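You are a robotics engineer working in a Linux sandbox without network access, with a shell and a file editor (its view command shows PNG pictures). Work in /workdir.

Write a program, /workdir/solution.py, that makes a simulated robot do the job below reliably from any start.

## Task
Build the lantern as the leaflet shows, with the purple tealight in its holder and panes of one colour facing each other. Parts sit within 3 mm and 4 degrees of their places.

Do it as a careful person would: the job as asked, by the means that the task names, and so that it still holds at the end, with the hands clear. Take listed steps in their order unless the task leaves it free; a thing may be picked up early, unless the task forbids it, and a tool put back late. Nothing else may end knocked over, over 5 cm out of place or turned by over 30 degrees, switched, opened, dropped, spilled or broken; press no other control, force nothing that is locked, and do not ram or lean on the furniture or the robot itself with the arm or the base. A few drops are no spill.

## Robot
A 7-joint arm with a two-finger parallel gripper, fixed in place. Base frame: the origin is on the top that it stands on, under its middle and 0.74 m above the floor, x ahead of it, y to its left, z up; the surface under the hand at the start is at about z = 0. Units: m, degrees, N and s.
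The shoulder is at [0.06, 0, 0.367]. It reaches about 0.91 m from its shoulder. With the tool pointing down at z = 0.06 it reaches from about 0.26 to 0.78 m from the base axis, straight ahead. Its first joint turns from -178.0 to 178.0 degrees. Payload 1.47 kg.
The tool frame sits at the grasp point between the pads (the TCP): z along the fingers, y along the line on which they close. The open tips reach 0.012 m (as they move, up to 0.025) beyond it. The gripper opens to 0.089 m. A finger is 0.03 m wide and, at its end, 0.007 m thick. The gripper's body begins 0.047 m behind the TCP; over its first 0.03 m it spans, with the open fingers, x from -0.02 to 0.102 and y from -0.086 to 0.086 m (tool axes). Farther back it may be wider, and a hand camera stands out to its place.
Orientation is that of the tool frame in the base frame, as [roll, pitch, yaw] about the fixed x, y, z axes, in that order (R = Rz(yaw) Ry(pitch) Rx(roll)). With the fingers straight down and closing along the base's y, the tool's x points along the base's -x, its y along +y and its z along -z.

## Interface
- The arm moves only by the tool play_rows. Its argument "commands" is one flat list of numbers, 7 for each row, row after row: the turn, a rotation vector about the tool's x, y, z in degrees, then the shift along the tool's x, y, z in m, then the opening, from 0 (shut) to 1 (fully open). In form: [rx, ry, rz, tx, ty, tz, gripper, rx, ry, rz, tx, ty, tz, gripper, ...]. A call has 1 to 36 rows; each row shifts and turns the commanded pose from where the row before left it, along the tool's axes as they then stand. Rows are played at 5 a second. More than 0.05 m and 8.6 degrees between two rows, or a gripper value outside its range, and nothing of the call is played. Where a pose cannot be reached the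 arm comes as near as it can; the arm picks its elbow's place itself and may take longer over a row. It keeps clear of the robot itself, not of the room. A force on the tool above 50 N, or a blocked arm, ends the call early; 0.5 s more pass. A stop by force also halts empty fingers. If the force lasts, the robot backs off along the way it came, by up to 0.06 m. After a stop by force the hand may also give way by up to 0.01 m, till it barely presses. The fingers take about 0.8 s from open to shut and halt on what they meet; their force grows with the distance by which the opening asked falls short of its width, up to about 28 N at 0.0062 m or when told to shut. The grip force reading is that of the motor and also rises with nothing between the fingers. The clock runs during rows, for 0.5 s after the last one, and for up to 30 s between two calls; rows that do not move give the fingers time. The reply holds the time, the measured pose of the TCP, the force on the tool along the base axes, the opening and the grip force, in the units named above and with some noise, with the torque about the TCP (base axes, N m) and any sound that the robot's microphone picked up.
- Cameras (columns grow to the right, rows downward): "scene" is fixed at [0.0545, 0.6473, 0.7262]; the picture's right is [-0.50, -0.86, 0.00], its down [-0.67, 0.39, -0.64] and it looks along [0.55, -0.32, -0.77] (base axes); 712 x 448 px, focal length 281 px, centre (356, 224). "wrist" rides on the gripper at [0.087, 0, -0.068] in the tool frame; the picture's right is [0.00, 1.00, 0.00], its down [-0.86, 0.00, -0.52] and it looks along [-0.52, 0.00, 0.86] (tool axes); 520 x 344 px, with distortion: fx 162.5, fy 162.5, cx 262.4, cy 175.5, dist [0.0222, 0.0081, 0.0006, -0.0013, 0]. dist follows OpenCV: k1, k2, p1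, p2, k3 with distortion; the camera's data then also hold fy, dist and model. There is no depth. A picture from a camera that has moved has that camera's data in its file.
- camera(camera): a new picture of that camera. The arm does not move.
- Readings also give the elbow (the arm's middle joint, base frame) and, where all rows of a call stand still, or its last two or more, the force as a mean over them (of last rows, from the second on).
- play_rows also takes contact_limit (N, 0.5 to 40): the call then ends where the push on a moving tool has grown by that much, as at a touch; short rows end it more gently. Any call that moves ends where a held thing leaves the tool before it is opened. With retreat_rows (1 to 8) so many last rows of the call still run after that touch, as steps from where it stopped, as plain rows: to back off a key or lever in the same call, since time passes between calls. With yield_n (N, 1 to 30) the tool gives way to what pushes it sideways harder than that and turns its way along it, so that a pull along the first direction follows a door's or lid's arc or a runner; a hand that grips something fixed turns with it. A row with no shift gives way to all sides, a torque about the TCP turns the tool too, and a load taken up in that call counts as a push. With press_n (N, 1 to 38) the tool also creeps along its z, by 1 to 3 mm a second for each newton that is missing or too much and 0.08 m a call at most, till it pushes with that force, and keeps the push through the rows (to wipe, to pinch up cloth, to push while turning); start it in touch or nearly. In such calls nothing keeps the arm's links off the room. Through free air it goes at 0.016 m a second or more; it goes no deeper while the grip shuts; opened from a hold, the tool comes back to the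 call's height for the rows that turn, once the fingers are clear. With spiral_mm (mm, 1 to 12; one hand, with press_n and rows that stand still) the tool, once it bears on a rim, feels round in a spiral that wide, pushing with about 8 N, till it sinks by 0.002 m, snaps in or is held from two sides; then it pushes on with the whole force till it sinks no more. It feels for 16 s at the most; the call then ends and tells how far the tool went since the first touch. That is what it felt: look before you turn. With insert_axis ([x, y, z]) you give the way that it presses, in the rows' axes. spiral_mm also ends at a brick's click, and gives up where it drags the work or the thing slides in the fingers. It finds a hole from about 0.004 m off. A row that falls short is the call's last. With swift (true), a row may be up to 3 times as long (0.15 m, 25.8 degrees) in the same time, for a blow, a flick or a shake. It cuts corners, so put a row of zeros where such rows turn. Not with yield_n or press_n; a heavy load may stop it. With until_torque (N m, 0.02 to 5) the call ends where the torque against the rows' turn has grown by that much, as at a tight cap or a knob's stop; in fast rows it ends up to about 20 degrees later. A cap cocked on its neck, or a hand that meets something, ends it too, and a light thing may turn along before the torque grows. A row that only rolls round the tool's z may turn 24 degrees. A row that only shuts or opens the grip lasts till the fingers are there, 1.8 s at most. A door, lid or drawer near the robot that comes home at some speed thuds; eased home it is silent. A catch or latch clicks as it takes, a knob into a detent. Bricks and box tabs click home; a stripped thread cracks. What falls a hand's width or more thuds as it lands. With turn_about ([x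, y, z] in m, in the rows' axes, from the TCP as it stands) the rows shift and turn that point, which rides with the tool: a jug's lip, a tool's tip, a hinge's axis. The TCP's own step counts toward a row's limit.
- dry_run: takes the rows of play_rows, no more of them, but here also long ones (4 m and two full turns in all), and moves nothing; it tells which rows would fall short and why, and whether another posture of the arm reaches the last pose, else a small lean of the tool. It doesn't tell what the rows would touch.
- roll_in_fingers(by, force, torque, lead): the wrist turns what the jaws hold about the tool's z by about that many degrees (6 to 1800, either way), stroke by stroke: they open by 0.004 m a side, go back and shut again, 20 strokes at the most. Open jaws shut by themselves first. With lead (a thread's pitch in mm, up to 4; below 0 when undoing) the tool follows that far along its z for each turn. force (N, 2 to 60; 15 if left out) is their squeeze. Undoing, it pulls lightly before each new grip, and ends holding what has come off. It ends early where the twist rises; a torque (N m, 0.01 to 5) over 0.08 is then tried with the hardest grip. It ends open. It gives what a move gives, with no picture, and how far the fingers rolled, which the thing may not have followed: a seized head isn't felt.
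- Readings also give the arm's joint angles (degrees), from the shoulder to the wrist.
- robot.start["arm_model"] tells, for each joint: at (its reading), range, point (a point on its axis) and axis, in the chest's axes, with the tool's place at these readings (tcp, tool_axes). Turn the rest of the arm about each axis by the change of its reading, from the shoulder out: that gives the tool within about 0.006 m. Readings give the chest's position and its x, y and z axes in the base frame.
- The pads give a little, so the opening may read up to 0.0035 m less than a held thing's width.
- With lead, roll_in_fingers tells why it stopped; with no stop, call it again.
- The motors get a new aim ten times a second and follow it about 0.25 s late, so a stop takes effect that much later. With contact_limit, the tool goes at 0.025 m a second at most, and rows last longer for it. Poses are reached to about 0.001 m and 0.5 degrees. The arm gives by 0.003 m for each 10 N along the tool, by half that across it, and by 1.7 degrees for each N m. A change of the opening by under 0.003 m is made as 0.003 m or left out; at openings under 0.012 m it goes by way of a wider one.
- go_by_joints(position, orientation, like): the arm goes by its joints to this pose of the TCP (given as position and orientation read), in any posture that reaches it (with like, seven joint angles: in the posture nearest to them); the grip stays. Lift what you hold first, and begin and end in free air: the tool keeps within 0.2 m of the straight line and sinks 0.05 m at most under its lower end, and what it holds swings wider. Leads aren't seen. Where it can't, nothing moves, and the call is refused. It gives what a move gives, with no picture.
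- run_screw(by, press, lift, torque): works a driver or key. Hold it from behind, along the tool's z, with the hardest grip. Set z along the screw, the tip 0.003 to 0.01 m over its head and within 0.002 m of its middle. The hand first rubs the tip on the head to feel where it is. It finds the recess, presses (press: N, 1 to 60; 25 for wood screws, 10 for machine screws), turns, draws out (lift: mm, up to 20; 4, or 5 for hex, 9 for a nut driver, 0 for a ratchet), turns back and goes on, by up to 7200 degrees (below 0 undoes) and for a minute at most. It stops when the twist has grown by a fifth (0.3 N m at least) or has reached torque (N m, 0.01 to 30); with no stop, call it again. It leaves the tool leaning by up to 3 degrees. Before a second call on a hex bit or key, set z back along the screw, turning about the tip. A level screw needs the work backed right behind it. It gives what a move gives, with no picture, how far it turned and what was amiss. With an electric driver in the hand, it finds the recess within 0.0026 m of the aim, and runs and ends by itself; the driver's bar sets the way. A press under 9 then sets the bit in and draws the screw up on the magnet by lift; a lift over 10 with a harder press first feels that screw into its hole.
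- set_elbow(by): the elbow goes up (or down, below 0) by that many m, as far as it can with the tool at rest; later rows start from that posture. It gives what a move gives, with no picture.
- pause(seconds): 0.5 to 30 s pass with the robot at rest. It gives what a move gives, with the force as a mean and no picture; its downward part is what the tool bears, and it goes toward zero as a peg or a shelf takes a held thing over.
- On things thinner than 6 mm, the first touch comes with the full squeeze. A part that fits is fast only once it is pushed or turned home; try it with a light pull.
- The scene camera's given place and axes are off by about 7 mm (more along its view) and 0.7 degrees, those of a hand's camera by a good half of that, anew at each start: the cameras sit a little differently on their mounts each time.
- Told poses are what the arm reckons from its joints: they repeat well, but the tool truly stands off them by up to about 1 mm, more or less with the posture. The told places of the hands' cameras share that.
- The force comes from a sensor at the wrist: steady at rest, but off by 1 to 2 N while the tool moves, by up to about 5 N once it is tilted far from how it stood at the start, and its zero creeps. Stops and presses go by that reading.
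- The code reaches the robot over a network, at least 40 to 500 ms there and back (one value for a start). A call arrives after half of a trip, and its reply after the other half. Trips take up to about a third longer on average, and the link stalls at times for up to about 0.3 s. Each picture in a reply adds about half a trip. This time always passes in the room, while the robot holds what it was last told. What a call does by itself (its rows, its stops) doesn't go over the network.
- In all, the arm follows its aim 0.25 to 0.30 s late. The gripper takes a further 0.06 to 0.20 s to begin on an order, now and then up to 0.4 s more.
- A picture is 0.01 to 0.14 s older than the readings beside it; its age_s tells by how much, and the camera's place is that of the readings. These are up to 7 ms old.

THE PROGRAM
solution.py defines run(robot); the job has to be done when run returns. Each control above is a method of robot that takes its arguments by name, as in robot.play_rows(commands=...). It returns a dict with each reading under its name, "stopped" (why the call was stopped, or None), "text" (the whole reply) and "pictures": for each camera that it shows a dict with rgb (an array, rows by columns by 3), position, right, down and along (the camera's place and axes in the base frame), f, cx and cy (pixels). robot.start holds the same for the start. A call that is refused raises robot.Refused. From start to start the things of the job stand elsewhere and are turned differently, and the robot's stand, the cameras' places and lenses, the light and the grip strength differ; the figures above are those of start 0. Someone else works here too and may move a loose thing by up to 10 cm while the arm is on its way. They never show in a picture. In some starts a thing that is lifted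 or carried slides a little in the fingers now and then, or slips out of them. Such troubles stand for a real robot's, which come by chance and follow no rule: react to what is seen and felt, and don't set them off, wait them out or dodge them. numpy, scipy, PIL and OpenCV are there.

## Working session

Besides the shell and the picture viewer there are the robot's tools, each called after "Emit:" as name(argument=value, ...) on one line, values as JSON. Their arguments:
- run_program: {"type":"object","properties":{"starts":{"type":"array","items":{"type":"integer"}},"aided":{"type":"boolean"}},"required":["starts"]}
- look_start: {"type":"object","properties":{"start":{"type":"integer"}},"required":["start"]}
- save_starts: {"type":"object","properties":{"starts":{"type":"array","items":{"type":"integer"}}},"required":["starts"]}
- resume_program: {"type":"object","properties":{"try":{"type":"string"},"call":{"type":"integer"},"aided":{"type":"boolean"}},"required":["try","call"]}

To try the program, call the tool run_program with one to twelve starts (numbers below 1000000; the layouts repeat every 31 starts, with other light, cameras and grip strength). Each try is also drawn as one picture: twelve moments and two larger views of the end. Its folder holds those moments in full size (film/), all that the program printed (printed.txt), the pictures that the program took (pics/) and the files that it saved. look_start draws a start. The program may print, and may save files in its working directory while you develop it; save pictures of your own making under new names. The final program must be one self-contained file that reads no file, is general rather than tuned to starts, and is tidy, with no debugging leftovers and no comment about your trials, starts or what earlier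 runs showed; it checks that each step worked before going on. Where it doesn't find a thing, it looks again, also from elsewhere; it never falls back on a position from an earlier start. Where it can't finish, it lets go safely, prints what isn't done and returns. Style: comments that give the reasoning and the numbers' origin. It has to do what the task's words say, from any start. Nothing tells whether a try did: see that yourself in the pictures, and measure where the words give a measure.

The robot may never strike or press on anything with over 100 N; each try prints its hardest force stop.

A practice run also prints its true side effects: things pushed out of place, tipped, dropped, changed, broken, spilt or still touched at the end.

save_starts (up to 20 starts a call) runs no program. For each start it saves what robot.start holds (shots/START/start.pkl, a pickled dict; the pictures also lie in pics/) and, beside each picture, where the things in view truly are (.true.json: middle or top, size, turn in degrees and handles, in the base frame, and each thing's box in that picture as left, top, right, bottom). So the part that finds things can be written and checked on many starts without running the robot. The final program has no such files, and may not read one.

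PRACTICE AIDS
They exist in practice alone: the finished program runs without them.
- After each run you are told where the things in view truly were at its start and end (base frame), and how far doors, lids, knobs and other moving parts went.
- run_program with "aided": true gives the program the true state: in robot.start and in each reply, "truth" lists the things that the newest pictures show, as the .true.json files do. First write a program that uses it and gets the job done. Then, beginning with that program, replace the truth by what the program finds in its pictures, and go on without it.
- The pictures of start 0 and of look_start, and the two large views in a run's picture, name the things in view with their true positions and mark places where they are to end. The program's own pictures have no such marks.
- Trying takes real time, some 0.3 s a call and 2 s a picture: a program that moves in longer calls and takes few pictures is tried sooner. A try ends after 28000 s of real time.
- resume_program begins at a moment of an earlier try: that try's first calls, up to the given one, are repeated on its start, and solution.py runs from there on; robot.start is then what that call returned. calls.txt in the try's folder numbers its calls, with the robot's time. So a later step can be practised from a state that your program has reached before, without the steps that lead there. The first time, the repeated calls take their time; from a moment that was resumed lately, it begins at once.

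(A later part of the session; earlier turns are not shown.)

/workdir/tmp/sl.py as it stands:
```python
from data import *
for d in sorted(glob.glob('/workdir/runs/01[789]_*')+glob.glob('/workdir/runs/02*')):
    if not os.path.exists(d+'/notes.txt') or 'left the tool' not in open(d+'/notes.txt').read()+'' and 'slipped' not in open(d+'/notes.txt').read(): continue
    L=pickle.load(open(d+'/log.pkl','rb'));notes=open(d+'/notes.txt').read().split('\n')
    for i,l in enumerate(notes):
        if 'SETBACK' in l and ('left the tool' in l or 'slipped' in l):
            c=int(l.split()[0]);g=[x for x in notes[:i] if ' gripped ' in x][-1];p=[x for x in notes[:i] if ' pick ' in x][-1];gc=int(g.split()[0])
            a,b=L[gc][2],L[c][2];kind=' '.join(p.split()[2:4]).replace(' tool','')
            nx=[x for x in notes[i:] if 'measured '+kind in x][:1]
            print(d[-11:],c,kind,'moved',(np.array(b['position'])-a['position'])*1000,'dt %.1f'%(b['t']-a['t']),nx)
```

```bash
cd /workdir; cat src/70_plan.py src/80_job.py
```

```text
# --------------------------------------------------------------------------
# Choosing how to take a part and put it down
# --------------------------------------------------------------------------

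# The part's pose now, the grip on it, its pose when put down, and the height it is let go at.
Plan = namedtuple("Plan", "pose grip target drop")


def over(target, grip, entry):
    """The tool's pose with the part 25 mm over the mouth of its seat."""
    return shift(z=entry + 0.025) @ target @ grip.pose


class Planner(Lookout):

    def __init__(self, robot):
        super().__init__(robot)
        self.missed = []        # the tool's poses at grips that have failed

    def ways_to_take(self, part, obstacles):
        options = []
        for pose, grip in itertools.product(part.poses, part.kind.grips):
            T = pose @ grip.pose
            if T[2, 2] < -0.4:
                misses = sum(distance(T, other) < 0.02 and abs(T[:3, 1] @ other[:3, 1]) > 0.9
                             for other in self.missed)
                strain = self.strain(T, grip, obstacles)
                if strain == np.inf and grip.opening > grip.width + 0.011:
                    # In a tight spot 4 mm of room each side will do; parts are measured to 1 or 2.
                    grip = grip._replace(opening=grip.width + 0.008)
                    strain = 2 + self.strain(T, grip, obstacles)
                # With the jaws level, both fingers reach equally far down the part's sides.
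                options.append((grip.cost + 6 * abs(T[2, 1]) + 4 * misses + strain, pose, grip))
        return sorted((option for option in options if option[0] < np.inf), key=by_cost)

    def plans(self, part, targets, drops, obstacles):
        """Plans that bring a part to one of the target poses, the easiest first."""
        kind, options, strains = part.kind, [], {}
        for cost, pose, grip in self.ways_to_take(part, obstacles):
            if len(options) > 20 and cost > min(options, key=by_cost)[0] + 2:
                break
            for target, angle, drop in itertools.product(targets, kind.alike, drops):
                target = target @ turn(z=angle)
                T = shift(z=drop + 0.002) @ target @ grip.pose
                key = (*(T * 1e4).round().flat, grip.opening)
                if key not in strains:
                    strains[key] = self.strain(T, grip, obstacles)
                if strains[key] < np.inf:
                    options.append((cost + strains[key] + 100 * drop, Plan(pose, grip, target, drop)))
        note("  plans", len(options), *[option[0] for option in sorted(options, key=by_cost)[:1]])
        return [plan for _, plan in sorted(options, key=by_cost)]

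    def has_way(self, part, plan, entry, gone=()):
        """Whether the hand can get to the part, and from there with it to the target."""
        kind, grip, T = part.kind, plan.grip, plan.pose @ plan.grip.pose
        loaded = np.array([*hand_boxes(grip.width), *carried(kind, grip)])
        return (self.find_way(self.arm.aim, hover(T), hand_boxes(grip.opening), self.obstacles(*gone))
                and self.find_way(hover(T, kind.lift), over(plan.target, grip, entry), loaded,
                                  self.obstacles(part, *gone)))

    def seats(self, kind):
        return [self.base.pose @ place.pose for place in self.open_places(kind)]

    def plan_to_seat(self, part, gone=()):
        """A plan that brings a part to one of its open seats, once the parts `gone` are away."""
        plans = self.plans(part, self.seats(part.kind), part.kind.drops, self.obstacles(part, *gone))
        # Neighbours in the list are much alike, so the later tries skip ever more of them.
        tries = [plans[n * n] for n in range(12) if n * n < len(plans)]
        return next((plan for plan in tries if self.has_way(part, plan, part.kind.entry, gone)), None)

    def plan_set_down(self, part):
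        """A plan that sets a part on the bare table, so that it can go from there to its seat."""
        kind, obstacles = part.kind, self.obstacles(part)
        spots = self.spots[outside(self.spots, [b for other in self.loose for b in other.boxes]) > 0.09]
        reach = np.linalg.norm((spots - self.kinematics.shoulder)[:, :2], axis=1)
        order = np.argsort(4 * abs(reach - 0.45) + np.linalg.norm(spots - part.middle, axis=1))
        for spot, tilt in itertools.product(spots[order[:9:3]], kind.stands):
            targets = [shift(*spot) @ kind.resting(tilt, yaw) for yaw in range(0, 360, 45)]
            tried = []
            for plan in self.plans(part, targets, (0.0,), obstacles):
                if len(tried) < 8 and not any(np.allclose(plan.target, T) for T in tried):
                    tried.append(plan.target)
                    if self.has_way(part, plan, 0) and self.plans(
                            Part(kind, plan.target), self.seats(kind), kind.drops, obstacles):
                        return plan
        return None

    def in_the_way(self, part):
        """One of the fewest loose parts that have to go before a part can be taken."""
        apart = {other: np.linalg.norm(other.middle - part.middle) for other in self.loose}
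        near = [other for other in sorted(apart, key=apart.get)[1:5] if apart[other] < 0.16]
        for size in (1, 2, 3):
            for group in itertools.combinations(near, size):
                if self.plan_to_seat(part, group):
                    return group[0]
        raise Trouble(f"there is no way to bring the {part.kind.name} to its place")


# --------------------------------------------------------------------------
# The job
# --------------------------------------------------------------------------

SETBACKS, SETBACKS_IN_A_ROW = 24, 9     # after so many, the job is given up
BUMP = 10       # N; five times what the force reading is off by on the move
# Where to feel for a seat, in mm along and across the jaws' faces. The jaws centre a part
# between them, so it is less sure along them. At BESIDE every part lands on its seat's rim.
BESIDE = (6, 6)
FEELING = [(0, 0), BESIDE, (0, 0), (1.5, 0), (-1.5, 0), (0, 1.5), (0, -1.5), (3, 0), (-3, 0), (1.5, 1.5),
           (-1.5, -1.5), (1.5, -1.5), (-1.5, 1.5), (4.5, 0), (-4.5, 0), (0, 3), (0, -3), (6, 0), (-6, 0)]


class Job(Planner):

    def __init__(self, robot):
        super().__init__(robot)
        self.taken_from = None

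    def holding(self):
        """The pads give by up to 3.5 mm; shut on nothing, the jaws read under 1 mm."""
        return self.arm.gap > max(0.0012, self.grip.width - 0.005)

    def feel(self, T, step, force):
        """Goes to T in short rows, unless something is touched first; returns whether it was."""
        stopped = self.arm.line(T, step, contact_limit=force)
        if self.held and not self.holding():
            raise Trouble(f"the {self.held.kind.name} has slipped out of the fingers")
        return bool(stopped)

    def reach(self, T, gap, name):
        """Brings the fingers, that far open, to T."""
        self.arm.grip(gap)
        if not self.travel(T, contact_limit=BUMP):
            raise Trouble(f"there is no clear way to the {name}")

    def pick(self, part, plan):
        arm, kind, grip = self.arm, part.kind, plan.grip
        T = plan.pose @ grip.pose
        note("pick", kind.name, "tool lean", 180 - lean(T), "in part", 180 - lean(grip.pose), "at target", 180 - lean(plan.target @ grip.pose), "drop", plan.drop)
        self.reach(hover(T), grip.opening, kind.name)
        self.expect(part)
        self.missed.append(T)
        self.grip = grip
        if self.feel(T, 0.003, 6):
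            raise Trouble(f"the fingers met something beside the {kind.name}")
        arm.settle(T)
        off = inverse(T) @ arm.pose
        if clearance(T @ hand_boxes(grip.width)[FINGERS], self.obstacles(part)) < MM and lean(plan.pose) > 80:
            # For a flat pane, feel what it lies on; the tips come forward as they close.
            self.feel(shift(z=-0.006) @ T, 0.0005, 3)
            self.move(shift(z=fingertip(grip.width) - fingertip(grip.opening) + 0.0002) @ arm.aim)
        unloaded = arm.load
        arm.grip(0)
        note("  gripped", arm.gap * 1000, off[:3, 3] * 1000, rotvec(off), (arm.load - unloaded) * (1, 1, 1, 10, 10, 10))
        if not self.holding() or arm.gap > grip.width + 0.003:
            raise Trouble(f"the jaws did not close on the {kind.name} as they should")
        if self.racked_poses(part):
            self.draw_out(part, unloaded)
        self.missed.pop()
        self.loose.remove(part)
        self.held, self.taken_from = part, plan.pose
        # The jaws have centred the part; along their faces it lies as the tool's pose tells.
        self.grip = grip._replace(pose=grip.pose @ shift(off[0, 3], 0, off[2, 3]) @ turn(y=rotvec(off)[1]))
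        self.check(arm.line(hover(arm.aim, kind.lift - (arm.aim - T)[2, 3]), step=0.004))

    def draw_out(self, part, unloaded):
        """Starts a part out of its slot. Held askew it would bind there, and lift its board."""
        arm = self.arm
        for _ in range(8):
            twist = (arm.load - unloaded)[5]
            if abs(twist) < 0.06:       # N m; three times the reading's noise
                break
            self.move(shift(*part.middle) @ turn(z=0.5 * np.sign(twist)) @ shift(*-part.middle) @ arm.aim)
        gripped = arm.aim
        for height in (0.006, 0.016):
            self.check(arm.line(hover(gripped, height), step=0.002))
            note("  drawn", _, (arm.load - unloaded) * (1, 1, 1, 10, 10, 10))
            if (arm.load - unloaded)[2] < -2.2:     # a pane weighs 0.8 N, and a board 3.5 N or more
                arm.line(gripped, step=0.002, contact_limit=BUMP)
                raise Trouble(f"the {part.kind.name} binds in its slot")

    def carry(self, T):
        if not self.holding():
            raise Trouble(f"the {self.held.kind.name} has slipped out of the fingers")
        if not self.travel(T, contact_limit=BUMP):
            raise Trouble(f"there is no clear way for the {self.held.kind.name}")

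    def lower(self, mouth, seat, press):
        """Lowers the held part by way of `mouth` until it touches; returns its height over `seat`.

        It is aimed `press` deeper than the seat, so that it stops by touch.
        """
        arm, kind, grip = self.arm, self.held.kind, self.grip.pose
        above, entered, near, end = (shift(z=z) @ T @ grip for z, T in (
            (0.008, mouth), (-0.005, mouth), (0.008, seat), (-press, seat)))
        touched = self.feel(shift(z=(arm.aim - above)[2, 3]) @ above, 0.003, 5) or self.feel(above, 0.003, 5)
        if not touched:
            arm.settle(above, point=inverse(grip)[:3, 3])
        for T, step, force in ((entered, 0.001, kind.push), (near, 0.003, 9), (end, 0.001, kind.push)):
            if not touched and T[2, 3] < arm.aim[2, 3]:
                touched = self.feel(T, step, force)
        if press and not touched:
            raise Trouble(f"the {kind.name} found nothing to rest on")
        return (arm.pose @ inverse(grip) - seat)[2, 3]

    def insert(self, mouth, seat, slack, press=0.008):
        """Brings the held part into its seat, feeling for the way in.

        A part that has slid down in the fingers stops as early as one that has missed its seat.
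        So after a miss it is touched on the rim, which tells how far it has slid.
        """
        arm, entry = self.arm, (mouth - seat)[2, 3]
        jaws = bearing((mouth @ self.grip.pose)[:3, 1])
        for along, across in FEELING:
            aside = shift(*MM * (along * unit(jaws + 90) + across * unit(jaws)))
            height = self.lower(aside @ mouth, aside @ seat, press)
            note("  try", along, across, "height", height * 1000, arm.reading["force"])
            if (along, across) == BESIDE:
                slid = np.clip(height - entry, 0, 0.025)        # no grip is deeper
                self.grip = self.grip._replace(pose=shift(z=slid) @ self.grip.pose)
                height -= slid
            elif height < slack:
                return
            rise = max(0.004, entry + 0.008 + 0.02 * (along == across == 0) - height)
            self.move(shift(z=rise) @ arm.aim)
        raise Trouble(f"the {self.held.kind.name} does not go in")

    def let_go(self, pose=None):
        """Opens the jaws and draws them off the part, which is then taken to lie at `pose`."""
        if pose is not None:
            self.held.pose = pose
            self.loose.append(self.held)
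        grip, self.held, self.grip = self.grip, None, None
        self.arm.grip(grip.opening)
        self.move(hover(self.arm.aim))

    def way_in(self, kind, seat):
        """A part's poses at its seat's mouth and in its seat, on the parts as they now stand."""
        mouth = seat.copy()
        if kind in (TEALIGHT, CAP):
            mouth[:2, 3] = self.built_in(FRAME if kind is CAP else HOLDER)[0].pose[:2, 3]
            seat = mouth
        elif kind is FRAME or isinstance(kind, Pane):
            posts = [inverse(seat) @ part.pose for part in self.built_in(POST)]
            posts = [T for T in posts if kind is FRAME or abs(T[1, 3]) < 0.02]
            # The posts are close to upright by now, so half of what is measured is error.
            feet, tops = (np.array([apply(T, (0, 0, z)) for T in posts]) @ (1, 1j, 0)
                          for z in (0, POST.height / 2))
            note("  tops", (tops - feet).real * 1000, (tops - feet).imag * 1000)
            middle = tops.mean()
            spin = np.angle(np.vdot(feet, tops - middle), deg=True)
            mouth = seat @ shift(middle.real, middle.imag) @ turn(z=spin)
        return shift(z=kind.entry) @ mouth, seat

    def place(self, plan):
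        part, kind, target = self.held, self.held.kind, inverse(self.base.pose) @ plan.target
        self.unsure = [place for place in self.open_places(kind) if distance(place.pose, target) < MM]
        self.carry(over(plan.target, self.grip, kind.entry))
        view = self.picture()
        if kind is FRAME:
            self.measure_held_frame(view)
        # The frame hides the base from a hand that holds the cap.
        self.refit_built(self.built_in(FRAME)[0] if kind is CAP else self.base, [view], least=0.0025)
        mouth, seat = self.way_in(kind, self.base.pose @ target)
        self.insert(mouth, shift(z=plan.drop) @ seat, kind.slack, press=0 if plan.drop else 0.008)
        self.let_go(seat)
        if kind is CAP:
            # The posts' play lets the frame stand 3 mm aside; it follows the cap to the middle.
            for axis in 0, 1:
                self.pinch(part, self.base.pose @ target, CAP.grips, axis)

    def set_down(self, target):
        kind = self.held.kind
        self.carry(hover(target @ self.grip.pose, kind.lift + 0.01))
        # A slot is 14 mm deep or more; anywhere else, the first touch will do.
        slack = 0.009 if self.racked_poses(Part(kind, target)) else np.inf
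        self.insert(shift(z=0.014) @ target, target, slack)
        self.let_go(target)

    def pinch(self, part, pose, choices, axis):
        """Shuts the jaws lightly along an axis of the pose that a part should have, to push it there."""
        obstacles = self.obstacles(part)
        cost, grip = min(((grip.cost + self.strain(pose @ grip.pose, grip, obstacles), grip)
                          for grip in choices if abs(grip.pose[axis, 1]) > 0.95), key=by_cost)
        note("pinch", part.kind.name, axis, cost)
        if cost < np.inf:
            T = pose @ grip.pose
            self.reach(hover(T, 0.03), grip.opening, part.kind.name)
            self.grip = grip
            if not self.feel(T, 0.002, 5):
                self.arm.settle(T)
                self.arm.grip(grip.width + 0.0005)
            self.let_go()

    def straighten_posts(self):
        """A pane can leave a post leaning by up to 3 degrees; a light pinch at the top rights it."""
        choices = grips(turned(QUARTERS, shift(z=POST.height - 0.006)), 0.016, SLIGHT)     # over the panes
        for _ in range(2):
            pinched = False
            for post in self.built_in(POST):
                upright = self.base.pose @ post.place.pose
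                off = apply(inverse(upright) @ post.pose, (0, 0, POST.height))[:2]
                # The tops are measured to about 1 mm, and the grooves' mouths take up 2 mm.
                for axis in np.flatnonzero(np.abs(off) > (0.0012 if self.stuck else 0.0022)):
                    self.pinch(post, upright, choices, axis)
                    pinched = True
            if not pinched:
                return
            self.check_lantern()
            if self.open_places(POST):
                raise Trouble("a post has left its socket")

    def set_aside(self, part):
        """Moves a part to where it is easier to take; returns False if there is no way to."""
        plan = self.plan_set_down(part)
        if plan:
            self.pick(part, plan)
            self.set_down(plan.target)
        return bool(plan)

    def build_in(self, kind):
        """Brings one part of a step to its place, and sees that it sits there."""
        # The nearest first, since it may lie on the lantern; another if that keeps failing.
        parts = sorted((part for part in self.loose if type(part.kind) is type(kind)),
                       key=lambda part: np.linalg.norm(part.middle - self.base.middle))
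        if not parts:
            raise Trouble(f"one {kind.name} was not found")
        part = parts[self.stuck // 2 % len(parts)]
        if kind is FRAME or isinstance(kind, Pane):
            self.straighten_posts()
        for _ in range(6):
            self.inspect(part)
            plan = self.plan_to_seat(part)
            if plan:
                break
            if not self.set_aside(part):
                other = self.in_the_way(part)
                if other in parts:
                    part = other
                    continue
                self.inspect(other)
                if not self.set_aside(other):
                    raise Trouble(f"a {other.kind.name} is in the way of the {part.kind.name}")
        else:
            raise Trouble(f"the {part.kind.name} can't be taken the right way")
        self.pick(part, plan)
        self.place(plan)
        self.check_lantern()
        if self.unsure:
            raise Trouble(f"the {self.unsure[0].kind.name} is not seen in its place")

    def free_hand(self):
        """Puts back what is still held, or else lowers it onto what is below, and opens the jaws."""
        if self.held and self.holding():
            try:
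                self.set_down(self.taken_from)
            except Trouble as trouble:
                print(f"Could not put it back: {trouble}.")
                if self.held and self.holding():
                    self.feel(shift(z=-self.arm.aim[2, 3]) @ self.arm.aim, 0.002, 4)
        if self.grip:
            self.let_go()

    def build(self):
        """After any setback the hand is freed and the table looked over anew, from other places."""
        for setback in range(SETBACKS):
            try:
                self.free_hand() if setback else self.arm.stand_up()
                self.survey(stagger=(0, 12, -12)[setback % 3])
                while self.open_places():
                    self.build_in(self.open_places()[0].kind)
                return
            except (Trouble, self.robot.Refused) as trouble:
                print(f"Setback: {trouble}.")
                note("SETBACK", trouble)
                self.stuck += 1
                if self.stuck == SETBACKS_IN_A_ROW:
                    return

    def withdraw(self):
        try:
            self.free_hand()
            self.travel(self.eased(self.arm.aim, 0.32))
        except (Trouble, self.robot.Refused) as trouble:
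            print(f"Could not withdraw: {trouble}.")


def run(robot):
    job = Job(robot)
    job.build()
    job.withdraw()
    left = [place.kind.name for place in job.open_places()]
    print(f"Not done; still to go in: {', '.join(left)}." if left else "The lantern is built.")
```

```bash
cd /workdir/tmp; cat r1.py r4.py state.py drop.py; ls state_021*; cat ../runs/021_start32/notes.txt | cut -c1-170 | tail -n 150
```

```text
from state import *
import collections
def why(j,T,grip,obs):
    hand=hand_boxes(grip.opening)
    hands=np.array([T@hand_boxes(grip.width),T@hand,hover(T,.02)@hand,hover(T)@hand])
    f=[clearance(hands[:,FINGERS],[o]) for o in obs];b=[clearance(np.delete(hands[1:],FINGERS,1),[o]) for o in obs]
    q=j.kinematics.solve(T)
    return 'f%.1f(%d) b%.1f(%d) ik%s'%(min(f)*1000,np.argmin(f),min(b)*1000,np.argmin(b),None if q is None else j.elbow_room(q,obs))
if __name__=='__main__':
    j=load(sys.argv[1]);part=min((p for p in j.loose if 20<lean(p.pose)<160),key=lambda p:p.middle[2])
    obs=j.obstacles(part);print(part.pose,len(obs),len(j.racks),[(p.kind.name,len(p.boxes)) for p in j.parts(part)])
    for pose,g in itertools.product(part.poses,part.kind.grips):
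        T=pose@g.pose
        if T[2,2]<-.4: print(T[:3,3],'lean %.0f'%(180-lean(T)),'head %.0f'%bearing(T[:3,0]),g.width,why(j,T,g,obs),'%.1f'%j.strain(T,g,obs))
from r1 import *
import time
print(len(POST.grips),len(ORANGE.grips),len(FRAME.grips))
def show(j,part):
    t0=time.time();p=j.plan_to_seat(part);w='seat'
    if not p: p=j.plan_set_down(part);w='down'
    if p: T=p.pose@p.grip.pose;print(w,'lean %.0f/%.0f'%(180-lean(T),180-lean(p.target@p.grip.pose)),'cost',p.grip.cost,'open',p.grip.opening,'drop',p.drop,'%.0fs'%(time.time()-t0))
    else: print('NONE','%.0fs'%(time.time()-t0))
    return p
if __name__=='__main__':
  for n in ('020_start9_770','020_start9_274','020_start10_540'):
    j=load(n);part=min((p for p in j.loose if 20<lean(p.pose)<160),key=lambda p:p.middle[2]);j.racks=j.racks[-14:];show(j,part)
  for n in range(16):
    j=load('L%d'%n)
    for pl in j.places[:-2]:
        j.loose.remove([p for p in j.loose if p.kind is pl.kind][0]);j.built.append(Part(pl.kind,j.base.pose@pl.pose,pl))
    print(n,end=' ');show(j,[p for p in j.loose if p.kind is FRAME][0])
from data import *
import data
def load(name,quiet=True):
    s=pickle.load(open('/workdir/tmp/state_%s.pkl'%name,'rb'))
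    class R:
        start=s['start']
    Job.__init__.__globals__.update(note=(lambda *a:None) if quiet else print,err=lambda p:'')
    j=Job(R);K={k.name:k for k in (LEAFLET,BOARD,BASE,HOLDER,TEALIGHT,POST,FRAME,CAP,ORANGE,GREEN)}
    j.arm.reading,j.arm.aim,j.table,j.racks,j.spots=s['reading'],s['aim'],s['table'],s['racks'],s['spots'];j.mount_error[:]=s['mount'];j.clutter=LOW;j.heaps=s.get("heaps",[])
    for k in ('fixed','loose','built'): setattr(j,k,[Part(K[n],T,None if i is None else j.places[i]) for n,T,i in s[k]])
    return j
# dev only: lets go of parts on purpose, to practise getting them back
SETBACKS, SETBACKS_IN_A_ROW = 40, 5
DROP = dict(P={'holder': .35, 'tealight': .35, 'post': .4, 'orange pane': .4, 'green pane': .4, 'top frame': .5, 'cap': .6}, f=None, seen=set(), salt=0)
_carry, _swing = Job.carry, Arm.swing
def carry(self, T):
    key = (self.held.kind.name, len(self.built))
    if 'rng' not in DROP: DROP['rng'] = np.random.default_rng(int(self.robot.start['pictures']['wrist']['rgb'].sum()) + DROP['salt'])
    rng = DROP['rng']; DROP['f'] = None
    if key not in DROP['seen'] and rng.random() < DROP['P'][key[0]]:
        DROP['f'] = 0.0 if rng.random() < .35 else rng.uniform(0, .95)
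    DROP['seen'].add(key)
    return _carry(self, T)
def swing(self, T, first, last, hop_size):
    f, DROP['f'] = DROP['f'], None
    if f is None: return _swing(self, T, first, last, hop_size)
    mid = first + f * (last - first)
    if f: _swing(self, self.kinematics.forward(mid)[0], first, mid, hop_size)
    self.grip(self.gap + .012); self.grip(self.gap); self.line(shift(z=.04) @ self.aim); self.grip(0)
    note('DROPPED at', f, self.pose[:3, 3] * 1000)
    return 'dropped on purpose'
Job.carry, Arm.swing = carry, swing
state_021_start31_654.pkl
state_021_start37_341.pkl
state_021_start37_573.pkl
1758   lantern moved [-0.1 0.1 0.0] 0.02 0.94 <-1 -1 0 L0/0 y-0.0>
1758   sits green pane -0.10 <-2 -1 -8 L0/1 y-0.0>
1758   sits post 0.63 [1.0 6.3 129.8] <0 -1 0 L3/3 y-180.0>
1758     grooves 0.15 False
1758   sits post 0.77 [5.9 3.1 129.8] <-1 0 -1 L3/3 y180.0>
1758     grooves 0.04 False
1758   sits post 0.81 [4.4 1.1 129.9] <0 0 0 L2/2 y179.9>
1758     grooves 0.17 False
1758   sits post 0.85 [6.9 6.5 129.6] <0 0 -1 L4/4 y179.9>
1758     grooves 0.53 True
1758 SETBACK the green pane is not seen in its place
1777 found base
1777   lantern moved [-0.4 -1.8 -0.1] -0.14 0.84 <-1 -2 0 L0/0 y-0.2>
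1777 found fixed 0.10/<-18 17 4 L0/0 y0.4> 0.42/<0 -1 -9 L0/0 y-0.2> 0.30/<-2 -1 -9 L0/0 y-0.1>
1777 found cap 0.17554209 <0 0 -4 L1/0>
1777 found top frame 0.20156533 <0 -2 -1 L1/0 y-0.5>
1777 found orange pane 0.057922013 <-36 -12 7 L0/69 y32.8>
1777 found green pane 0.2408219 <0 -1 -1 L0/2 y-0.1>
1777 found green pane 0.09760375 <2 -6 -24 L0/1 y-0.2>
1785   lantern moved [0.1 1.9 -0.0] 0.23 0.87 <-1 -1 0 L0/0 y0.1>
1785   sits green pane -0.05 <-2 -1 -8 L0/1 y0.1>
1785   sits post 0.75 [1.1 5.5 129.9] <-1 -1 -1 L3/3 y-180.0>
1785     grooves 0.04 False
1785   sits post 0.73 [6.1 2.7 129.8] <-1 0 -2 L3/3 y-179.9>
1785     grooves 0.29 False
1785   sits post 0.83 [4.9 1.2 129.9] <-1 0 0 L2/2 y-180.0>
1785     grooves 0.11 True
1785   sits post 0.70 [6.9 6.4 129.6] <0 0 -2 L4/4 y-179.9>
1785     grooves 0.40 True
1785 pinch post 1 0.83
1793 pinch post 0 0.90
1807 pinch post 1 1.46
1820 pinch post 0 0.08
1825 pinch post 0 0.10
1831 pinch post 1 0.14
1844   lantern moved [0.4 -0.1 0.0] -0.11 0.94 <0 -1 0 L0/0 y-0.1>
1844   sits green pane -0.10 <-5 -1 -7 L0/5 y-0.1>
1844   sits post 0.57 [4.9 6.2 129.7] <-1 -1 -2 L4/4 y179.9>
1844     grooves 0.13 False
1844   sits post 0.76 [5.7 1.1 129.9] <0 -1 -1 L3/3 y-180.0>
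1844     grooves 0.09 False
1844   sits post 0.71 [5.4 5.3 129.8] <0 0 -1 L3/4 y179.7>
1844     grooves 0.03 False
1844   sits post 0.85 [6.2 5.6 129.7] <0 0 -2 L4/4 y179.9>
1844     grooves 0.54 True
1844 pinch post 0 1.51
1853 pinch post 1 0.83
1864 pinch post 0 0.90
1872 pinch post 0 0.08
1886 pinch post 1 0.16
1893 pinch post 0 0.10
1899 pinch post 1 0.14
1913   lantern moved [0.0 -0.0 0.1] 0.04 0.93 <0 -1 0 L0/0 y-0.0>
1913   sits green pane -0.10 <-5 -2 -7 L0/4 y-0.0>
1913   sits post 0.57 [4.4 6.3 129.8] <0 0 -1 L4/4 y180.0>
1913     grooves 0.01 False
1913   sits post 0.76 [6.5 1.2 129.8] <-1 -1 0 L3/3 y-179.9>
1913     grooves 0.09 False
1913   sits post 0.71 [0.4 4.7 129.9] <0 0 0 L2/3 y179.9>
1913     grooves 0.10 False
1913   sits post 0.85 [3.0 5.6 129.8] <0 -1 0 L3/3 y179.9>
1913     grooves 0.49 True
1921 measured orange pane 0.22 <-32 -14 12 L5/70 y31.3> 3
1921   usual 0.19 <-30 -20 6 L2/70 y30.0>
1921 SETBACK the orange pane is not where it was seen
1944 found base
1944   lantern moved [-0.8 -1.2 -0.1] -0.42 0.75 <-1 -2 0 L0/0 y-0.4>
1944 found fixed 0.11/<-17 16 4 L0/0 y0.3> 0.44/<1 0 -9 L0/0 y-0.1> 0.31/<-1 -2 -9 L0/0 y-0.1>
1944 found cap 0.18761042 <0 0 -3 L1/0>
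1944 found top frame 0.19163248 <0 -2 -1 L1/0 y0.2>
1944 found orange pane 0.049015224 <-31 -28 6 L0/69 y28.6>
1944 found green pane 0.2906821 <0 -2 -1 L0/2 y-0.1>
1944 found green pane 0.1505926 <-2 -2 -24 L0/4 y-0.4>
1952   lantern moved [0.6 1.3 -0.0] 0.42 0.90 <-1 -1 0 L0/0 y-0.0>
1952   sits green pane -0.10 <-5 -2 -7 L0/4 y-0.0>
1952   sits post 0.53 [4.1 6.3 129.8] <0 0 -2 L4/4 y179.9>
1952     grooves 0.02 False
1952   sits post 0.78 [6.5 1.0 129.8] <-1 -1 -1 L3/3 y-179.9>
1952     grooves 0.27 False
1952   sits post 0.73 [0.8 4.8 129.9] <0 0 0 L2/3 y179.9>
1952     grooves 0.13 False
1952   sits post 0.83 [3.1 5.8 129.8] <0 -1 -1 L3/3 y180.0>
1952     grooves 0.54 True
1952 pinch post 0 1.51
1967 pinch post 1 0.83
1977 pinch post 0 0.90
1984 pinch post 1 0.16
1990 pinch post 0 0.10
1996 pinch post 1 0.14
2009   lantern moved [0.1 -0.2 0.0] -0.02 0.93 <0 -1 0 L0/0 y-0.0>
2009   sits green pane -0.13 <-2 1 -7 L0/2 y-0.0>
2009   sits post 0.59 [2.4 6.2 129.8] <-1 0 -1 L3/3 y179.9>
2009     grooves 0.08 False
2009   sits post 0.76 [5.9 1.0 129.9] <0 -1 -1 L3/3 y-180.0>
2009     grooves 0.12 False
2009   sits post 0.78 [3.0 4.5 129.9] <-1 0 0 L2/3 y179.8>
2009     grooves 0.22 False
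2009   sits post 0.86 [4.3 5.9 129.8] <-1 -1 0 L3/3 y179.9>
2009     grooves 0.51 True
2009 pinch post 0 1.51
2019 pinch post 1 0.83
2028 pinch post 0 0.90
2042 pinch post 0 0.08
2050 pinch post 1 0.16
2064 pinch post 0 0.10
2070 pinch post 1 0.14
2083   lantern moved [-0.1 -0.0 0.0] -0.09 0.94 <-1 -1 0 L0/0 y-0.1>
2083   sits green pane -0.09 <-4 -3 -8 L0/3 y-0.1>
2083   sits post 0.60 [2.7 6.9 129.8] <-1 0 -2 L4/3 y179.8>
2083     grooves 0.06 False
2083   sits post 0.78 [6.5 1.2 129.8] <0 -1 -1 L3/3 y179.9>
2083     grooves 0.06 False
2083   sits post 0.70 [-0.6 4.7 129.9] <0 0 0 L2/3 y179.8>
2083     grooves 0.10 False
2083   sits post 0.85 [3.1 5.5 129.8] <0 -1 0 L3/3 y179.8>
2083     grooves 0.51 True
2095 measured green pane 0.66 <-1 1 -1 L2/2 y0.3> 3
2095   usual 0.65 <0 1 -1 L2/2 y-0.1>
2095   plans 56 0.64
2095 pick green pane tool lean 2.07 in part 0.00 at target 0.04 drop 0.00
2100   expect [0.0 -0.4 -0.1] 0.72
2104   gripped 2.70 [-0.2 0.3 0.1] [0.1 0.0 0.3] [-0.1 0.0 -0.1 0.1 0.5 0.3]
2105   drawn 0 [0.0 -0.2 -0.9 0.0 0.1 0.0]
2106   drawn 0 [-0.3 -0.2 -1.0 -0.3 0.3 0.0]
2116   lantern moved [0.3 -0.0 0.0] -0.06 0.76 <0 -1 0 L0/0 y-0.2>
2116   tops [3.5 -2.9] [0.6 1.7]
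2121   try 0 0 height 30.78 [0.0 1.7 -0.6]
2126   try 6 6 height 32.50 [-1.6 -1.0 -0.7]
2139   try 0 0 height 32.58 [0.3 2.5 -0.1]
2146   try 1.50 0 height 31.78 [0.1 2.6 -1.0]
2152   try -1.50 0 height 33.89 [1.2 4.0 -1.5]
2165   try 0 1.50 height 34.48 [0.4 1.8 0.0]
2178   try 0 -1.50 height 31.58 [-0.4 1.4 -1.2]
2188   try 3 0 height 30.98 [-0.6 0.7 -0.3]
2194   try -3 0 height 32.10 [1.4 3.1 -1.7]
2202   try 1.50 1.50 height 32.98 [-0.7 1.0 -1.5]
2215   try -1.50 -1.50 height 30.08 [-0.4 0.8 -0.5]
2228   try 1.50 -1.50 height 29.98 [-1.0 -0.1 -0.9]
2241   try -1.50 1.50 height 31.58 [1.1 3.4 -2.1]
2250   try 4.50 0 height 38.08 [-1.2 0.2 -2.9]
2257   try -4.50 0 height 37.30 [-0.4 2.0 -1.3]
2270   try 0 3 height 35.68 [0.7 2.0 -1.8]
2277   try 0 -3 height 34.38 [0.6 1.7 -3.4]
2290   try 6 0 height 35.48 [-1.2 -0.5 -1.6]
2303   try -6 0 height 33.69 [1.4 0.4 -0.5]
2304 SETBACK the green pane does not go in
2317   try 0 0 height 13.01 [-0.3 1.1 0.4]
2320   try 6 6 height 31.11 [-0.3 1.2 0.8]
2331   try 0 0 height -4.00 [-0.6 1.2 0.5]
2334 cpu 587.94
```

```bash
cd /workdir/tmp; grep -n -E "DROPPED|SETBACK|^[0-9]+ pick|try" ../runs/021_start32/notes.txt | cut -c1-140 | head -n 90; ls ../runs/021_start32 ../runs/021_start32/film; cat pics.py
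```

```text
20:41 pick holder tool lean 0.00 in part 0.00 at target 0.01 drop 0.00
22:45 SETBACK the holder has been moved
42:80 pick holder tool lean 0.00 in part 0.00 at target 0.02 drop 0.00
45:92 DROPPED at 0.00 [568.1 209.7 160.2]
46:92 SETBACK the arm stopped on its way (dropped on purpose)
68:137 pick holder tool lean 0.00 in part 0.00 at target 0.02 drop 0.00
72:164   try 0 0 height 0.31 [-0.3 -0.1 0.4]
78:183 pick tealight tool lean 20.00 in part 20.00 at target 19.98 drop 0.00
82:210   try 0 0 height 0.91 [-1.1 0.2 0.5]
89:233 pick post tool lean 0.77 in part 0.00 at target 0.04 drop 0.00
95:258   try 0 0 height 1.16 [-0.5 0.2 0.7]
105:281 pick post tool lean 0.23 in part 0.00 at target 0.05 drop 0.00
111:310   try 0 0 height -0.18 [-0.9 0.0 0.8]
123:332 pick post tool lean 0.14 in part 0.00 at target 0.05 drop 0.00
128:357 DROPPED at 0.70 [565.2 140.0 278.2]
129:357 SETBACK the arm stopped on its way (dropped on purpose)
152:395 pick post tool lean 0.32 in part 0.00 at target 0.01 drop 0.00
158:417   try 0 0 height 0.53 [-0.6 0.1 0.8]
172:438 pick post tool lean 10.14 in part 10.00 at target 10.00 drop 0.00
178:472   try 0 0 height -0.16 [-0.6 0.1 1.1]
193:491 pick orange pane tool lean 1.16 in part 0.00 at target 0.01 drop 0.00
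198:507 DROPPED at 0.00 [339.1 -120.1 264.9]
199:507 SETBACK the arm stopped on its way (dropped on purpose)
221:546 pick orange pane tool lean 4.08 in part 80.00 at target 79.99 drop 0.05
225:577   try 0 0 height 65.12 [-1.7 1.8 -1.3]
226:586   try 6 6 height 65.01 [-1.6 1.9 -1.3]
227:590   try 0 0 height 64.05 [-1.2 2.2 -1.4]
228:602   try 1.50 0 height 64.23 [-1.4 1.9 -1.3]
229:607   try -1.50 0 height 64.13 [-1.4 2.1 -0.8]
230:618   try 0 1.50 height 64.50 [-1.3 1.9 -1.4]
231:622   try 0 -1.50 height 64.52 [-1.6 1.8 -1.1]
232:636   try 3 0 height -0.27 [-1.3 1.9 -3.0]
243:647 SETBACK the orange pane is not seen in its place
276:698 SETBACK a post has left its socket
332:774 pick orange pane tool lean 1.88 in part 0.00 at target 0.01 drop 0.00
339:799   try 0 0 height 43.15 [1.2 0.6 -4.6]
340:808   try 6 6 height 120.55 [-0.5 0.2 -0.7]
341:813   try 0 0 height 33.90 [1.3 0.3 -3.8]
342:826   try 1.50 0 height 35.10 [1.2 0.1 -2.6]
343:834   try -1.50 0 height 34.80 [3.2 -0.9 -2.1]
344:847   try 0 1.50 height 37.70 [0.2 0.2 -4.3]
345:855   try 0 -1.50 height 15.40 [-0.7 0.7 -1.9]
356:864 SETBACK the orange pane is not seen in its place
381:901 pick post tool lean 3.30 in part 0.00 at target 0.02 drop 0.00
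385:913 SETBACK the post binds in its slot
426:961 SETBACK a post has left its socket
451:999 pick post tool lean 3.63 in part 0.00 at target 0.03 drop 0.00
453:1005 SETBACK the fingers met something beside the post
478:1045 pick post tool lean 3.75 in part 0.00 at target 0.02 drop 0.00
482:1054 SETBACK the post binds in its slot
517:1094 pick post tool lean 3.39 in part 0.00 at target 0.02 drop 0.00
523:1127   try 0 0 height 3.35 [-0.3 0.6 0.3]
533:1138 SETBACK the post is not seen in its place
557:1179 pick post tool lean 10.46 in part 10.00 at target 10.01 drop 0.00
563:1205   try 0 0 height 1.41 [0.7 0.4 0.6]
591:1239 SETBACK there is no way to bring the orange pane to its place
612:1275 SETBACK the orange pane is not where it was seen
633:1309 pick orange pane tool lean 14.50 in part 90.00 at target 90.03 drop 0.07
637:1343   try 0 0 height 0.32 [-2.0 1.4 1.5]
677:1463 SETBACK the orange pane is not where it was seen
728:1597 SETBACK there is no way to bring the orange pane to its place
773:1700 pick green pane tool lean 1.84 in part 0.00 at target 0.04 drop 0.00
780:1729   try 0 0 height 40.90 [0.3 -0.2 0.9]
781:1741   try 6 6 height 114.41 [-0.4 0.6 1.0]
782:1749   try 0 0 height 7.40 [-0.9 0.9 0.2]
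793:1758 SETBACK the green pane is not seen in its place
847:1921 SETBACK the orange pane is not where it was seen
902:2095 pick green pane tool lean 2.07 in part 0.00 at target 0.04 drop 0.00
909:2121   try 0 0 height 30.78 [0.0 1.7 -0.6]
910:2126   try 6 6 height 32.50 [-1.6 -1.0 -0.7]
911:2139   try 0 0 height 32.58 [0.3 2.5 -0.1]
912:2146   try 1.50 0 height 31.78 [0.1 2.6 -1.0]
913:2152   try -1.50 0 height 33.89 [1.2 4.0 -1.5]
914:2165   try 0 1.50 height 34.48 [0.4 1.8 0.0]
915:2178   try 0 -1.50 height 31.58 [-0.4 1.4 -1.2]
916:2188   try 3 0 height 30.98 [-0.6 0.7 -0.3]
917:2194   try -3 0 height 32.10 [1.4 3.1 -1.7]
918:2202   try 1.50 1.50 height 32.98 [-0.7 1.0 -1.5]
919:2215   try -1.50 -1.50 height 30.08 [-0.4 0.8 -0.5]
920:2228   try 1.50 -1.50 height 29.98 [-1.0 -0.1 -0.9]
921:2241   try -1.50 1.50 height 31.58 [1.1 3.4 -2.1]
922:2250   try 4.50 0 height 38.08 [-1.2 0.2 -2.9]
923:2257   try -4.50 0 height 37.30 [-0.4 2.0 -1.3]
924:2270   try 0 3 height 35.68 [0.7 2.0 -1.8]
925:2277   try 0 -3 height 34.38 [0.6 1.7 -3.4]
926:2290   try 6 0 height 35.48 [-1.2 -0.5 -1.6]
927:2303   try -6 0 height 33.69 [1.4 0.4 -0.5]
928:2304 SETBACK the green pane does not go in
929:2317   try 0 0 height 13.01 [-0.3 1.1 0.4]
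930:2320   try 6 6 height 31.11 [-0.3 1.2 0.8]
../runs/021_start32:
calls.txt
film
film.png
log.pkl
notes.txt
pics
printed.txt
solution.py

../runs/021_start32/film:
00_0s.png
01_99s.png
02_182s.png
03_383s.png
04_592s.png
05_1019s.png
06_1270s.png
07_1744s.png
08_2181s.png
09_2977s.png
10_3477s.png
11_3909s.png
from data import *
# usage: pics.py out-cols run:call,call ...
ims=[]
for a in sys.argv[2:]:
    r,cs=a.split(':');V,e,L=runlog('/workdir/runs/'+r)
    for c in cs.split(','):
        k=min([k for k in V if k>=int(c)] or [max(V)]);im=bgr(V[k]);cv2.putText(im,'%s %d'%(r[-8:],k),(5,20),0,.6,(0,255,255),2);ims.append(im)
sheet(ims,int(sys.argv[1]),'/workdir/tmp/a.png')
```

```bash
cd /workdir/tmp; export OMP_NUM_THREADS=1; for s in 021_start37_573 021_start37_341 021_start31_654; do echo $s; python r1.py $s | awk 'NR<6 || NR%6==0' | cut -c1-130 | head -n 30; done
```

```text
021_start37_573
[[ 0.69  0.09  0.72  0.59]
 [-0.71 -0.07  0.7   0.04]
 [ 0.11 -0.99  0.02  0.01]
 [ 0.    0.    0.    1.  ]] 51 12 [('leaflet', 1), ('board', 1), ('board', 1), ('cap', 8), ('top frame', 4), ('orange pane', 1), (
[0.68 0.13 0.01] lean 59 head 34 0.016 f-17.9(21) b-55.8(3) ikNone inf
[0.68 0.13 0.01] lean 59 head -146 0.016 f-17.9(21) b-20.6(12) ikNone inf
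[0.67 0.12 0.03] lean 30 head -139 0.016 f-6.4(21) b12.8(14) ikNone inf
[0.67 0.12 0.03] lean 13 head 45 0.016 f-6.3(21) b18.3(16) ikTrue inf
[0.66 0.11 0.03] lean 41 head 49 0.016 f-6.6(21) b6.2(20) ikTrue inf
[0.67 0.13 0.03] lean 20 head -138 0.016 f-6.0(21) b16.7(15) ikTrue inf
[0.69 0.14 0.03] lean 59 head -146 0.016 f-6.6(21) b-3.7(12) ikNone inf
[0.67 0.13 0.03] lean 31 head 48 0.016 f-6.2(21) b12.2(17) ikTrue inf
[0.65 0.1  0.03] lean 13 head -135 0.016 f-6.7(21) b18.0(16) ikTrue inf
[0.66 0.11 0.03] lean 49 head -143 0.016 f-7.0(21) b2.3(14) ikNone inf
[0.65 0.1  0.03] lean 20 head 42 0.016 f-6.5(21) b16.1(14) ikTrue inf
[0.64 0.09 0.03] lean 6 head -136 0.016 f-7.0(21) b9.4(20) ikTrue inf
[0.64 0.09 0.03] lean 31 head -132 0.016 f-7.1(21) b-3.7(20) ikTrue inf
[0.64 0.09 0.03] lean 11 head 43 0.016 f-6.7(21) b15.3(20) ikTrue inf
[0.63 0.08 0.03] lean 51 head 52 0.016 f-7.4(21) b-12.5(20) ikFalse inf
[0.61 0.06 0.03] lean 11 head 43 0.016 f-7.3(21) b2.3(20) ikTrue inf
[0.6  0.06 0.03] lean 51 head 52 0.016 f-8.0(21) b-12.3(20) ikFalse inf
[0.61 0.06 0.03] lean 22 head -134 0.016 f-7.7(21) b-0.5(20) ikTrue inf
[0.6  0.05 0.03] lean 6 head 44 0.016 f-7.9(21) b2.2(20) ikTrue inf
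[0.6  0.05 0.03] lean 30 head 41 0.016 f-7.9(21) b-0.6(20) ikTrue inf
[0.6  0.05 0.03] lean 13 head -135 0.016 f-7.9(21) b1.5(20) ikTrue inf
[0.6  0.06 0.03] lean 49 head -143 0.016 f-8.2(21) b0.7(19) ikNone inf
[0.62 0.08 0.03] lean 31 head 48 0.016 f-7.4(21) b-3.6(20) ikFalse inf
[0.62 0.07 0.03] lean 11 head -137 0.016 f-7.0(21) b4.3(20) ikTrue inf
[0.63 0.08 0.03] lean 40 head -141 0.016 f-7.5(21) b7.0(16) ikTrue inf
[0.64 0.09 0.03] lean 22 head 46 0.016 f-7.0(21) b-0.7(20) ikTrue inf
021_start37_341
[[ 0.39 -0.59 -0.71  0.68]
 [-0.37  0.6  -0.71  0.13]
 [ 0.84  0.54  0.01  0.01]
 [ 0.    0.    0.    1.  ]] 50 11 [('leaflet', 1), ('board', 1), ('board', 1), ('cap', 8), ('top frame', 4), ('orange pane', 1), (
[0.59 0.04 0.01] lean 64 head 2 0.016 f-22.3(3) b-43.9(19) ikFalse inf
[0.59 0.04 0.01] lean 64 head -178 0.016 f-22.3(3) b-56.1(3) ikFalse inf
[0.62 0.05 0.03] lean 43 head 28 0.016 f-11.8(19) b-50.4(19) ikFalse inf
[0.62 0.05 0.03] lean 34 head -130 0.016 f-11.4(19) b-32.6(19) ikFalse inf
[0.62 0.06 0.03] lean 50 head -111 0.016 f-11.6(19) b-16.9(19) ikNone inf
[0.6  0.07 0.02] lean 59 head 62 0.016 f-26.6(17) b-24.0(20) ikNone inf
[0.59 0.07 0.02] lean 58 head -144 0.016 f-25.5(18) b-22.9(20) ikTrue inf
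[0.6  0.08 0.02] lean 66 head -171 0.016 f-26.4(18) b-31.7(20) ikTrue inf
[0.61 0.04 0.03] lean 43 head 28 0.016 f-11.9(19) b-50.3(19) ikFalse inf
[0.6  0.04 0.03] lean 34 head -130 0.016 f-11.6(19) b-44.4(19) ikFalse inf
[0.61 0.04 0.03] lean 50 head -111 0.016 f-11.7(19) b-16.8(19) ikNone inf
[0.58 0.06 0.02] lean 60 head 28 0.016 f-26.7(17) b-32.3(38) ikTrue inf
[0.59 0.06 0.02] lean 58 head -127 0.016 f-26.7(17) b-22.0(20) ikNone inf
[0.63 0.07 0.03] lean 33 head 45 0.016 f-9.3(19) b-31.3(19) ikFalse inf
[0.63 0.07 0.03] lean 44 head 62 0.016 f-10.2(19) b0.2(19) ikNone inf
[0.63 0.07 0.03] lean 34 head -141 0.016 f-11.5(19) b-51.3(19) ikFalse inf
[0.64 0.07 0.03] lean 58 head -102 0.016 f-7.2(3) b-11.5(19) ikNone inf
[0.61 0.09 0.02] lean 60 head 28 0.016 f-26.4(18) b-28.5(38) ikTrue inf
[0.61 0.09 0.02] lean 58 head -127 0.016 f-26.4(18) b-22.5(20) ikNone inf
[0.64 0.08 0.03] lean 33 head 45 0.016 f-7.2(3) b-11.3(19) ikFalse inf
[0.65 0.08 0.03] lean 44 head 62 0.016 f-7.3(3) b3.6(4) ikNone inf
[0.65 0.08 0.03] lean 34 head -141 0.016 f-6.9(3) b-51.3(19) ikFalse inf
[0.65 0.09 0.03] lean 58 head -102 0.016 f-7.5(3) b2.6(38) ikNone inf
[0.62 0.1  0.02] lean 60 head 28 0.016 f-25.8(13) b-35.0(39) ikTrue inf
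[0.62 0.1  0.02] lean 58 head -127 0.016 f-25.8(13) b-22.8(20) ikTrue inf
[0.68 0.13 0.01] lean 66 head -91 0.016 f-23.8(3) b-21.5(3) ikNone inf
021_start31_654
[[ 0.69  0.    0.72  0.62]
 [-0.72  0.    0.69 -0.04]
 [-0.   -1.    0.    0.01]
 [ 0.    0.    0.    1.  ]] 50 11 [('leaflet', 1), ('board', 1), ('board', 1), ('cap', 8), ('top frame', 4), ('orange pane', 1), (
[0.71 0.05 0.01] lean 60 head 44 0.016 f-17.0(19) b-58.4(3) ikNone inf
[0.71 0.05 0.01] lean 60 head -136 0.016 f-17.0(19) b-7.3(38) ikNone inf
[0.7  0.04 0.03] lean 30 head -136 0.016 f-10.3(19) b-17.4(19) ikNone inf
[0.7  0.04 0.03] lean 10 head 44 0.016 f-10.2(19) b-16.9(19) ikTrue inf
[0.69 0.03 0.03] lean 40 head 44 0.016 f-12.2(19) b-25.4(19) ikTrue inf
[0.71 0.05 0.03] lean 20 head -136 0.016 f-8.9(19) b-14.1(19) ikNone inf
[0.72 0.06 0.03] lean 60 head -136 0.016 f-12.6(19) b6.0(16) ikNone inf
[0.71 0.05 0.03] lean 30 head 44 0.016 f-10.6(19) b-21.0(19) ikTrue inf
[0.68 0.02 0.03] lean 10 head -136 0.016 f-11.1(19) b-17.8(19) ikTrue inf
[0.69 0.03 0.03] lean 50 head -136 0.016 f-13.0(19) b-24.2(19) ikNone inf
[0.68 0.02 0.03] lean 20 head 44 0.016 f-10.5(19) b-17.1(19) ikTrue inf
[0.67 0.01 0.03] lean 0 head -136 0.016 f-11.9(19) b-17.7(19) ikTrue inf
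[0.67 0.01 0.03] lean 30 head -136 0.016 f-13.1(19) b-23.5(19) ikTrue inf
[0.67 0.01 0.03] lean 10 head 44 0.016 f-10.8(19) b-16.6(19) ikTrue inf
[0.66 0.   0.03] lean 50 head 44 0.016 f-15.1(19) b-31.6(19) ikFalse inf
[ 0.64 -0.02  0.03] lean 10 head 44 0.016 f-12.6(19) b-18.4(19) ikTrue inf
[ 0.63 -0.02  0.03] lean 50 head 44 0.016 f-16.9(19) b-33.4(19) ikFalse inf
[ 0.64 -0.02  0.03] lean 20 head -136 0.016 f-14.2(19) b-22.5(19) ikTrue inf
[ 0.63 -0.03  0.03] lean 0 head 44 0.016 f-14.3(19) b-20.2(19) ikTrue inf
[ 0.63 -0.03  0.03] lean 30 head 44 0.016 f-14.5(19) b-22.7(19) ikTrue inf
[ 0.63 -0.03  0.03] lean 10 head -136 0.016 f-14.5(19) b-21.2(19) ikTrue inf
[ 0.64 -0.02  0.03] lean 50 head -136 0.016 f-16.4(19) b-29.3(19) ikNone inf
[ 0.65 -0.01  0.03] lean 30 head 44 0.016 f-14.0(19) b-24.4(19) ikTrue inf
[ 0.65 -0.01  0.03] lean 10 head -136 0.016 f-11.7(19) b-17.5(19) ikTrue inf
[ 0.66 -0.    0.03] lean 40 head -136 0.016 f-13.8(19) b-24.1(19) ikNone inf
[0.67 0.01 0.03] lean 20 head 44 0.016 f-12.4(19) b-20.7(19) ikTrue inf
```

```bash
cd /workdir/tmp; sed -n 200,245p ../runs/021_start32/notes.txt | cut -c1-150; grep -n -i camera ../runs/021_start32/calls.txt | awk -F'[: ]+' '{print}' | sed -n 1,400p | awk '$0 ~ / 5[3-9][0-9]\.| 6[0-4][0-9]\./' | cut -c1-80; python sl.py 2>/dev/null | tail -n 30 | cut -c1-150
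```

```text
532 found base 0.37/<0 -2 0 L0/0 y-0.3>
532   lantern moved [-0.5 -1.7 -0.1] -0.18 0.90 <0 -2 -1 L0/0 y-0.2>
532 found fixed 0.12/<-17 16 4 L0/0 y0.3> 0.46/<0 -1 -8 L0/0 y-0.1> 0.21/<-1 -2 -9 L0/0 y-0.2>
532 found cap 0.19318376 <0 -1 -3 L1/0>
532 found top frame 0.18946153 <0 -2 -1 L1/0 y0.1>
532 found orange pane 0.22360617 <1 -1 -1 L0/2 y-0.2>
532 found orange pane 0.17214765 <0 -2 1 L81/96>
532 found green pane 0.19548845 <0 -1 -1 L0/2 y-0.2>
532 found green pane 0.17925104 <0 -3 -1 L0/2 y-0.2>
539   lantern moved [0.6 1.5 0.0] 0.33 0.98 <1 0 -1 L0/0 y0.1>
539   sits orange pane 0.00 <13 145 71 L0/96 y12.1>
539   sits post 0.70 [-0.2 -0.6 130.0] <0 0 0 L0/0 y-180.0>
539     grooves 0.52 True
539   sits post 0.88 [0.8 -0.2 130.0] <0 -1 -1 L0/0 y-180.0>
539     grooves 0.47 True
539   sits post 0.76 [-0.7 -0.0 130.0] <0 0 0 L0/0 y-179.9>
539     grooves 0.47 True
539   sits post 0.99 [0.1 0.2 130.0] <0 0 -1 L0/0 y-179.9>
539     grooves 0.60 True
546 measured orange pane 0.75 <-1 0 0 L84/96> 3
546   plans 44 19.25
546 pick orange pane tool lean 4.08 in part 80.00 at target 79.99 drop 0.05
550   expect [0.6 0.4 -0.3] 0.76
555   gripped 83.60 [0.3 -0.1 -0.5] [0.1 -0.1 -0.0] [0.1 -0.1 0.0 0.3 0.5 0.0]
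566   tops [0.3 0.4] [-0.1 -0.1]
577   try 0 0 height 65.12 [-1.7 1.8 -1.3]
586   try 6 6 height 65.01 [-1.6 1.9 -1.3]
590   try 0 0 height 64.05 [-1.2 2.2 -1.4]
602   try 1.50 0 height 64.23 [-1.4 1.9 -1.3]
607   try -1.50 0 height 64.13 [-1.4 2.1 -0.8]
618   try 0 1.50 height 64.50 [-1.3 1.9 -1.4]
622   try 0 -1.50 height 64.52 [-1.6 1.8 -1.1]
636   try 3 0 height -0.27 [-1.3 1.9 -3.0]
647   lantern moved [-0.1 -0.1 0.1] -0.26 0.96 <0 0 0 L0/0 y-0.2>
647   sits orange pane -0.26 <0 3 -13 L0/178 y-2.2>
647   sits post 0.73 [2.3 7.0 129.8] <0 0 -1 L3/4 y179.7>
647     grooves 0.11 False
647   sits post 0.87 [8.0 -0.1 129.7] <0 0 -1 L4/3 y179.9>
647     grooves 0.16 True
647   sits post 0.70 [-0.9 0.1 130.0] <0 -1 0 L0/0 y179.9>
647     grooves 0.59 True
647   sits post 0.91 [0.2 1.0 130.0] <-1 -1 0 L0/0 y179.9>
647     grooves 0.45 True
647 SETBACK the orange pane is not seen in its place
667 found base 0.28/<0 -2 0 L0/0 y-0.3>
667   lantern moved [-0.6 -1.1 0.2] -0.10 0.89 <0 -2 0 L0/0 y-0.3>
326:326 535.7 s camera
328:328 537.9 s camera
332:332 542.3 s camera
337:337 550.4 s camera
364:364 585.8 s camera
366:366 588.1 s camera
368:368 590.7 s camera
370:370 592.4 s camera
373:373 597.3 s camera
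375:375 599.6 s camera
377:377 601.3 s camera
379:379 603.6 s camera
383:383 639.0 s camera
385:385 642.9 s camera
387:387 646.0 s camera
/018_start1 108 tealight moved [-0.9  0.3 25.9] dt 1.9 ['148 measured tealight 0.89 colour 0.86 <-1 -0 -1 L2/0> 3']
/019_start1 302 post moved [-186.2   16.2  107.4] dt 12.3 ['342 measured post 0.94 <0 0 0 L97/97> 3']
/019_start1 393 post moved [ 39.1 -71.  101.1] dt 7.2 ['432 measured post 0.72 <-1 -1 -3 L79/78> 3']
/019_start5 651 cap moved [ 0.  -0.4 34.9] dt 2.4 ['696 measured cap 0.76 <0 1 0 L1/0> 3']
020_start10 450 green pane moved [ 1.2  1.  34.7] dt 4.7 ['489 measured green pane 0.79 <0 1 -1 L3/3 y0.6> 3']
020_start10 508 green pane moved [ -2.4  -1.1 111.5] dt 6.1 ['541 measured green pane 0.62 <0 0 1 L80/80> 3']
/020_start9 83 tealight moved [ -0.8  -0.5 106.9] dt 3.9 ['120 measured tealight 1.00 <1 0 -1 L0/0> 3']
/020_start9 236 post moved [  15.9 -180.2  183.5] dt 10.5 ['275 measured post 0.90 <0 -1 1 L91/90> 2']
021_start31 378 post moved [ -8.  -30.1  91.8] dt 7.7 ['406 measured post 0.62 <4 0 0 L90/92> 1']
```

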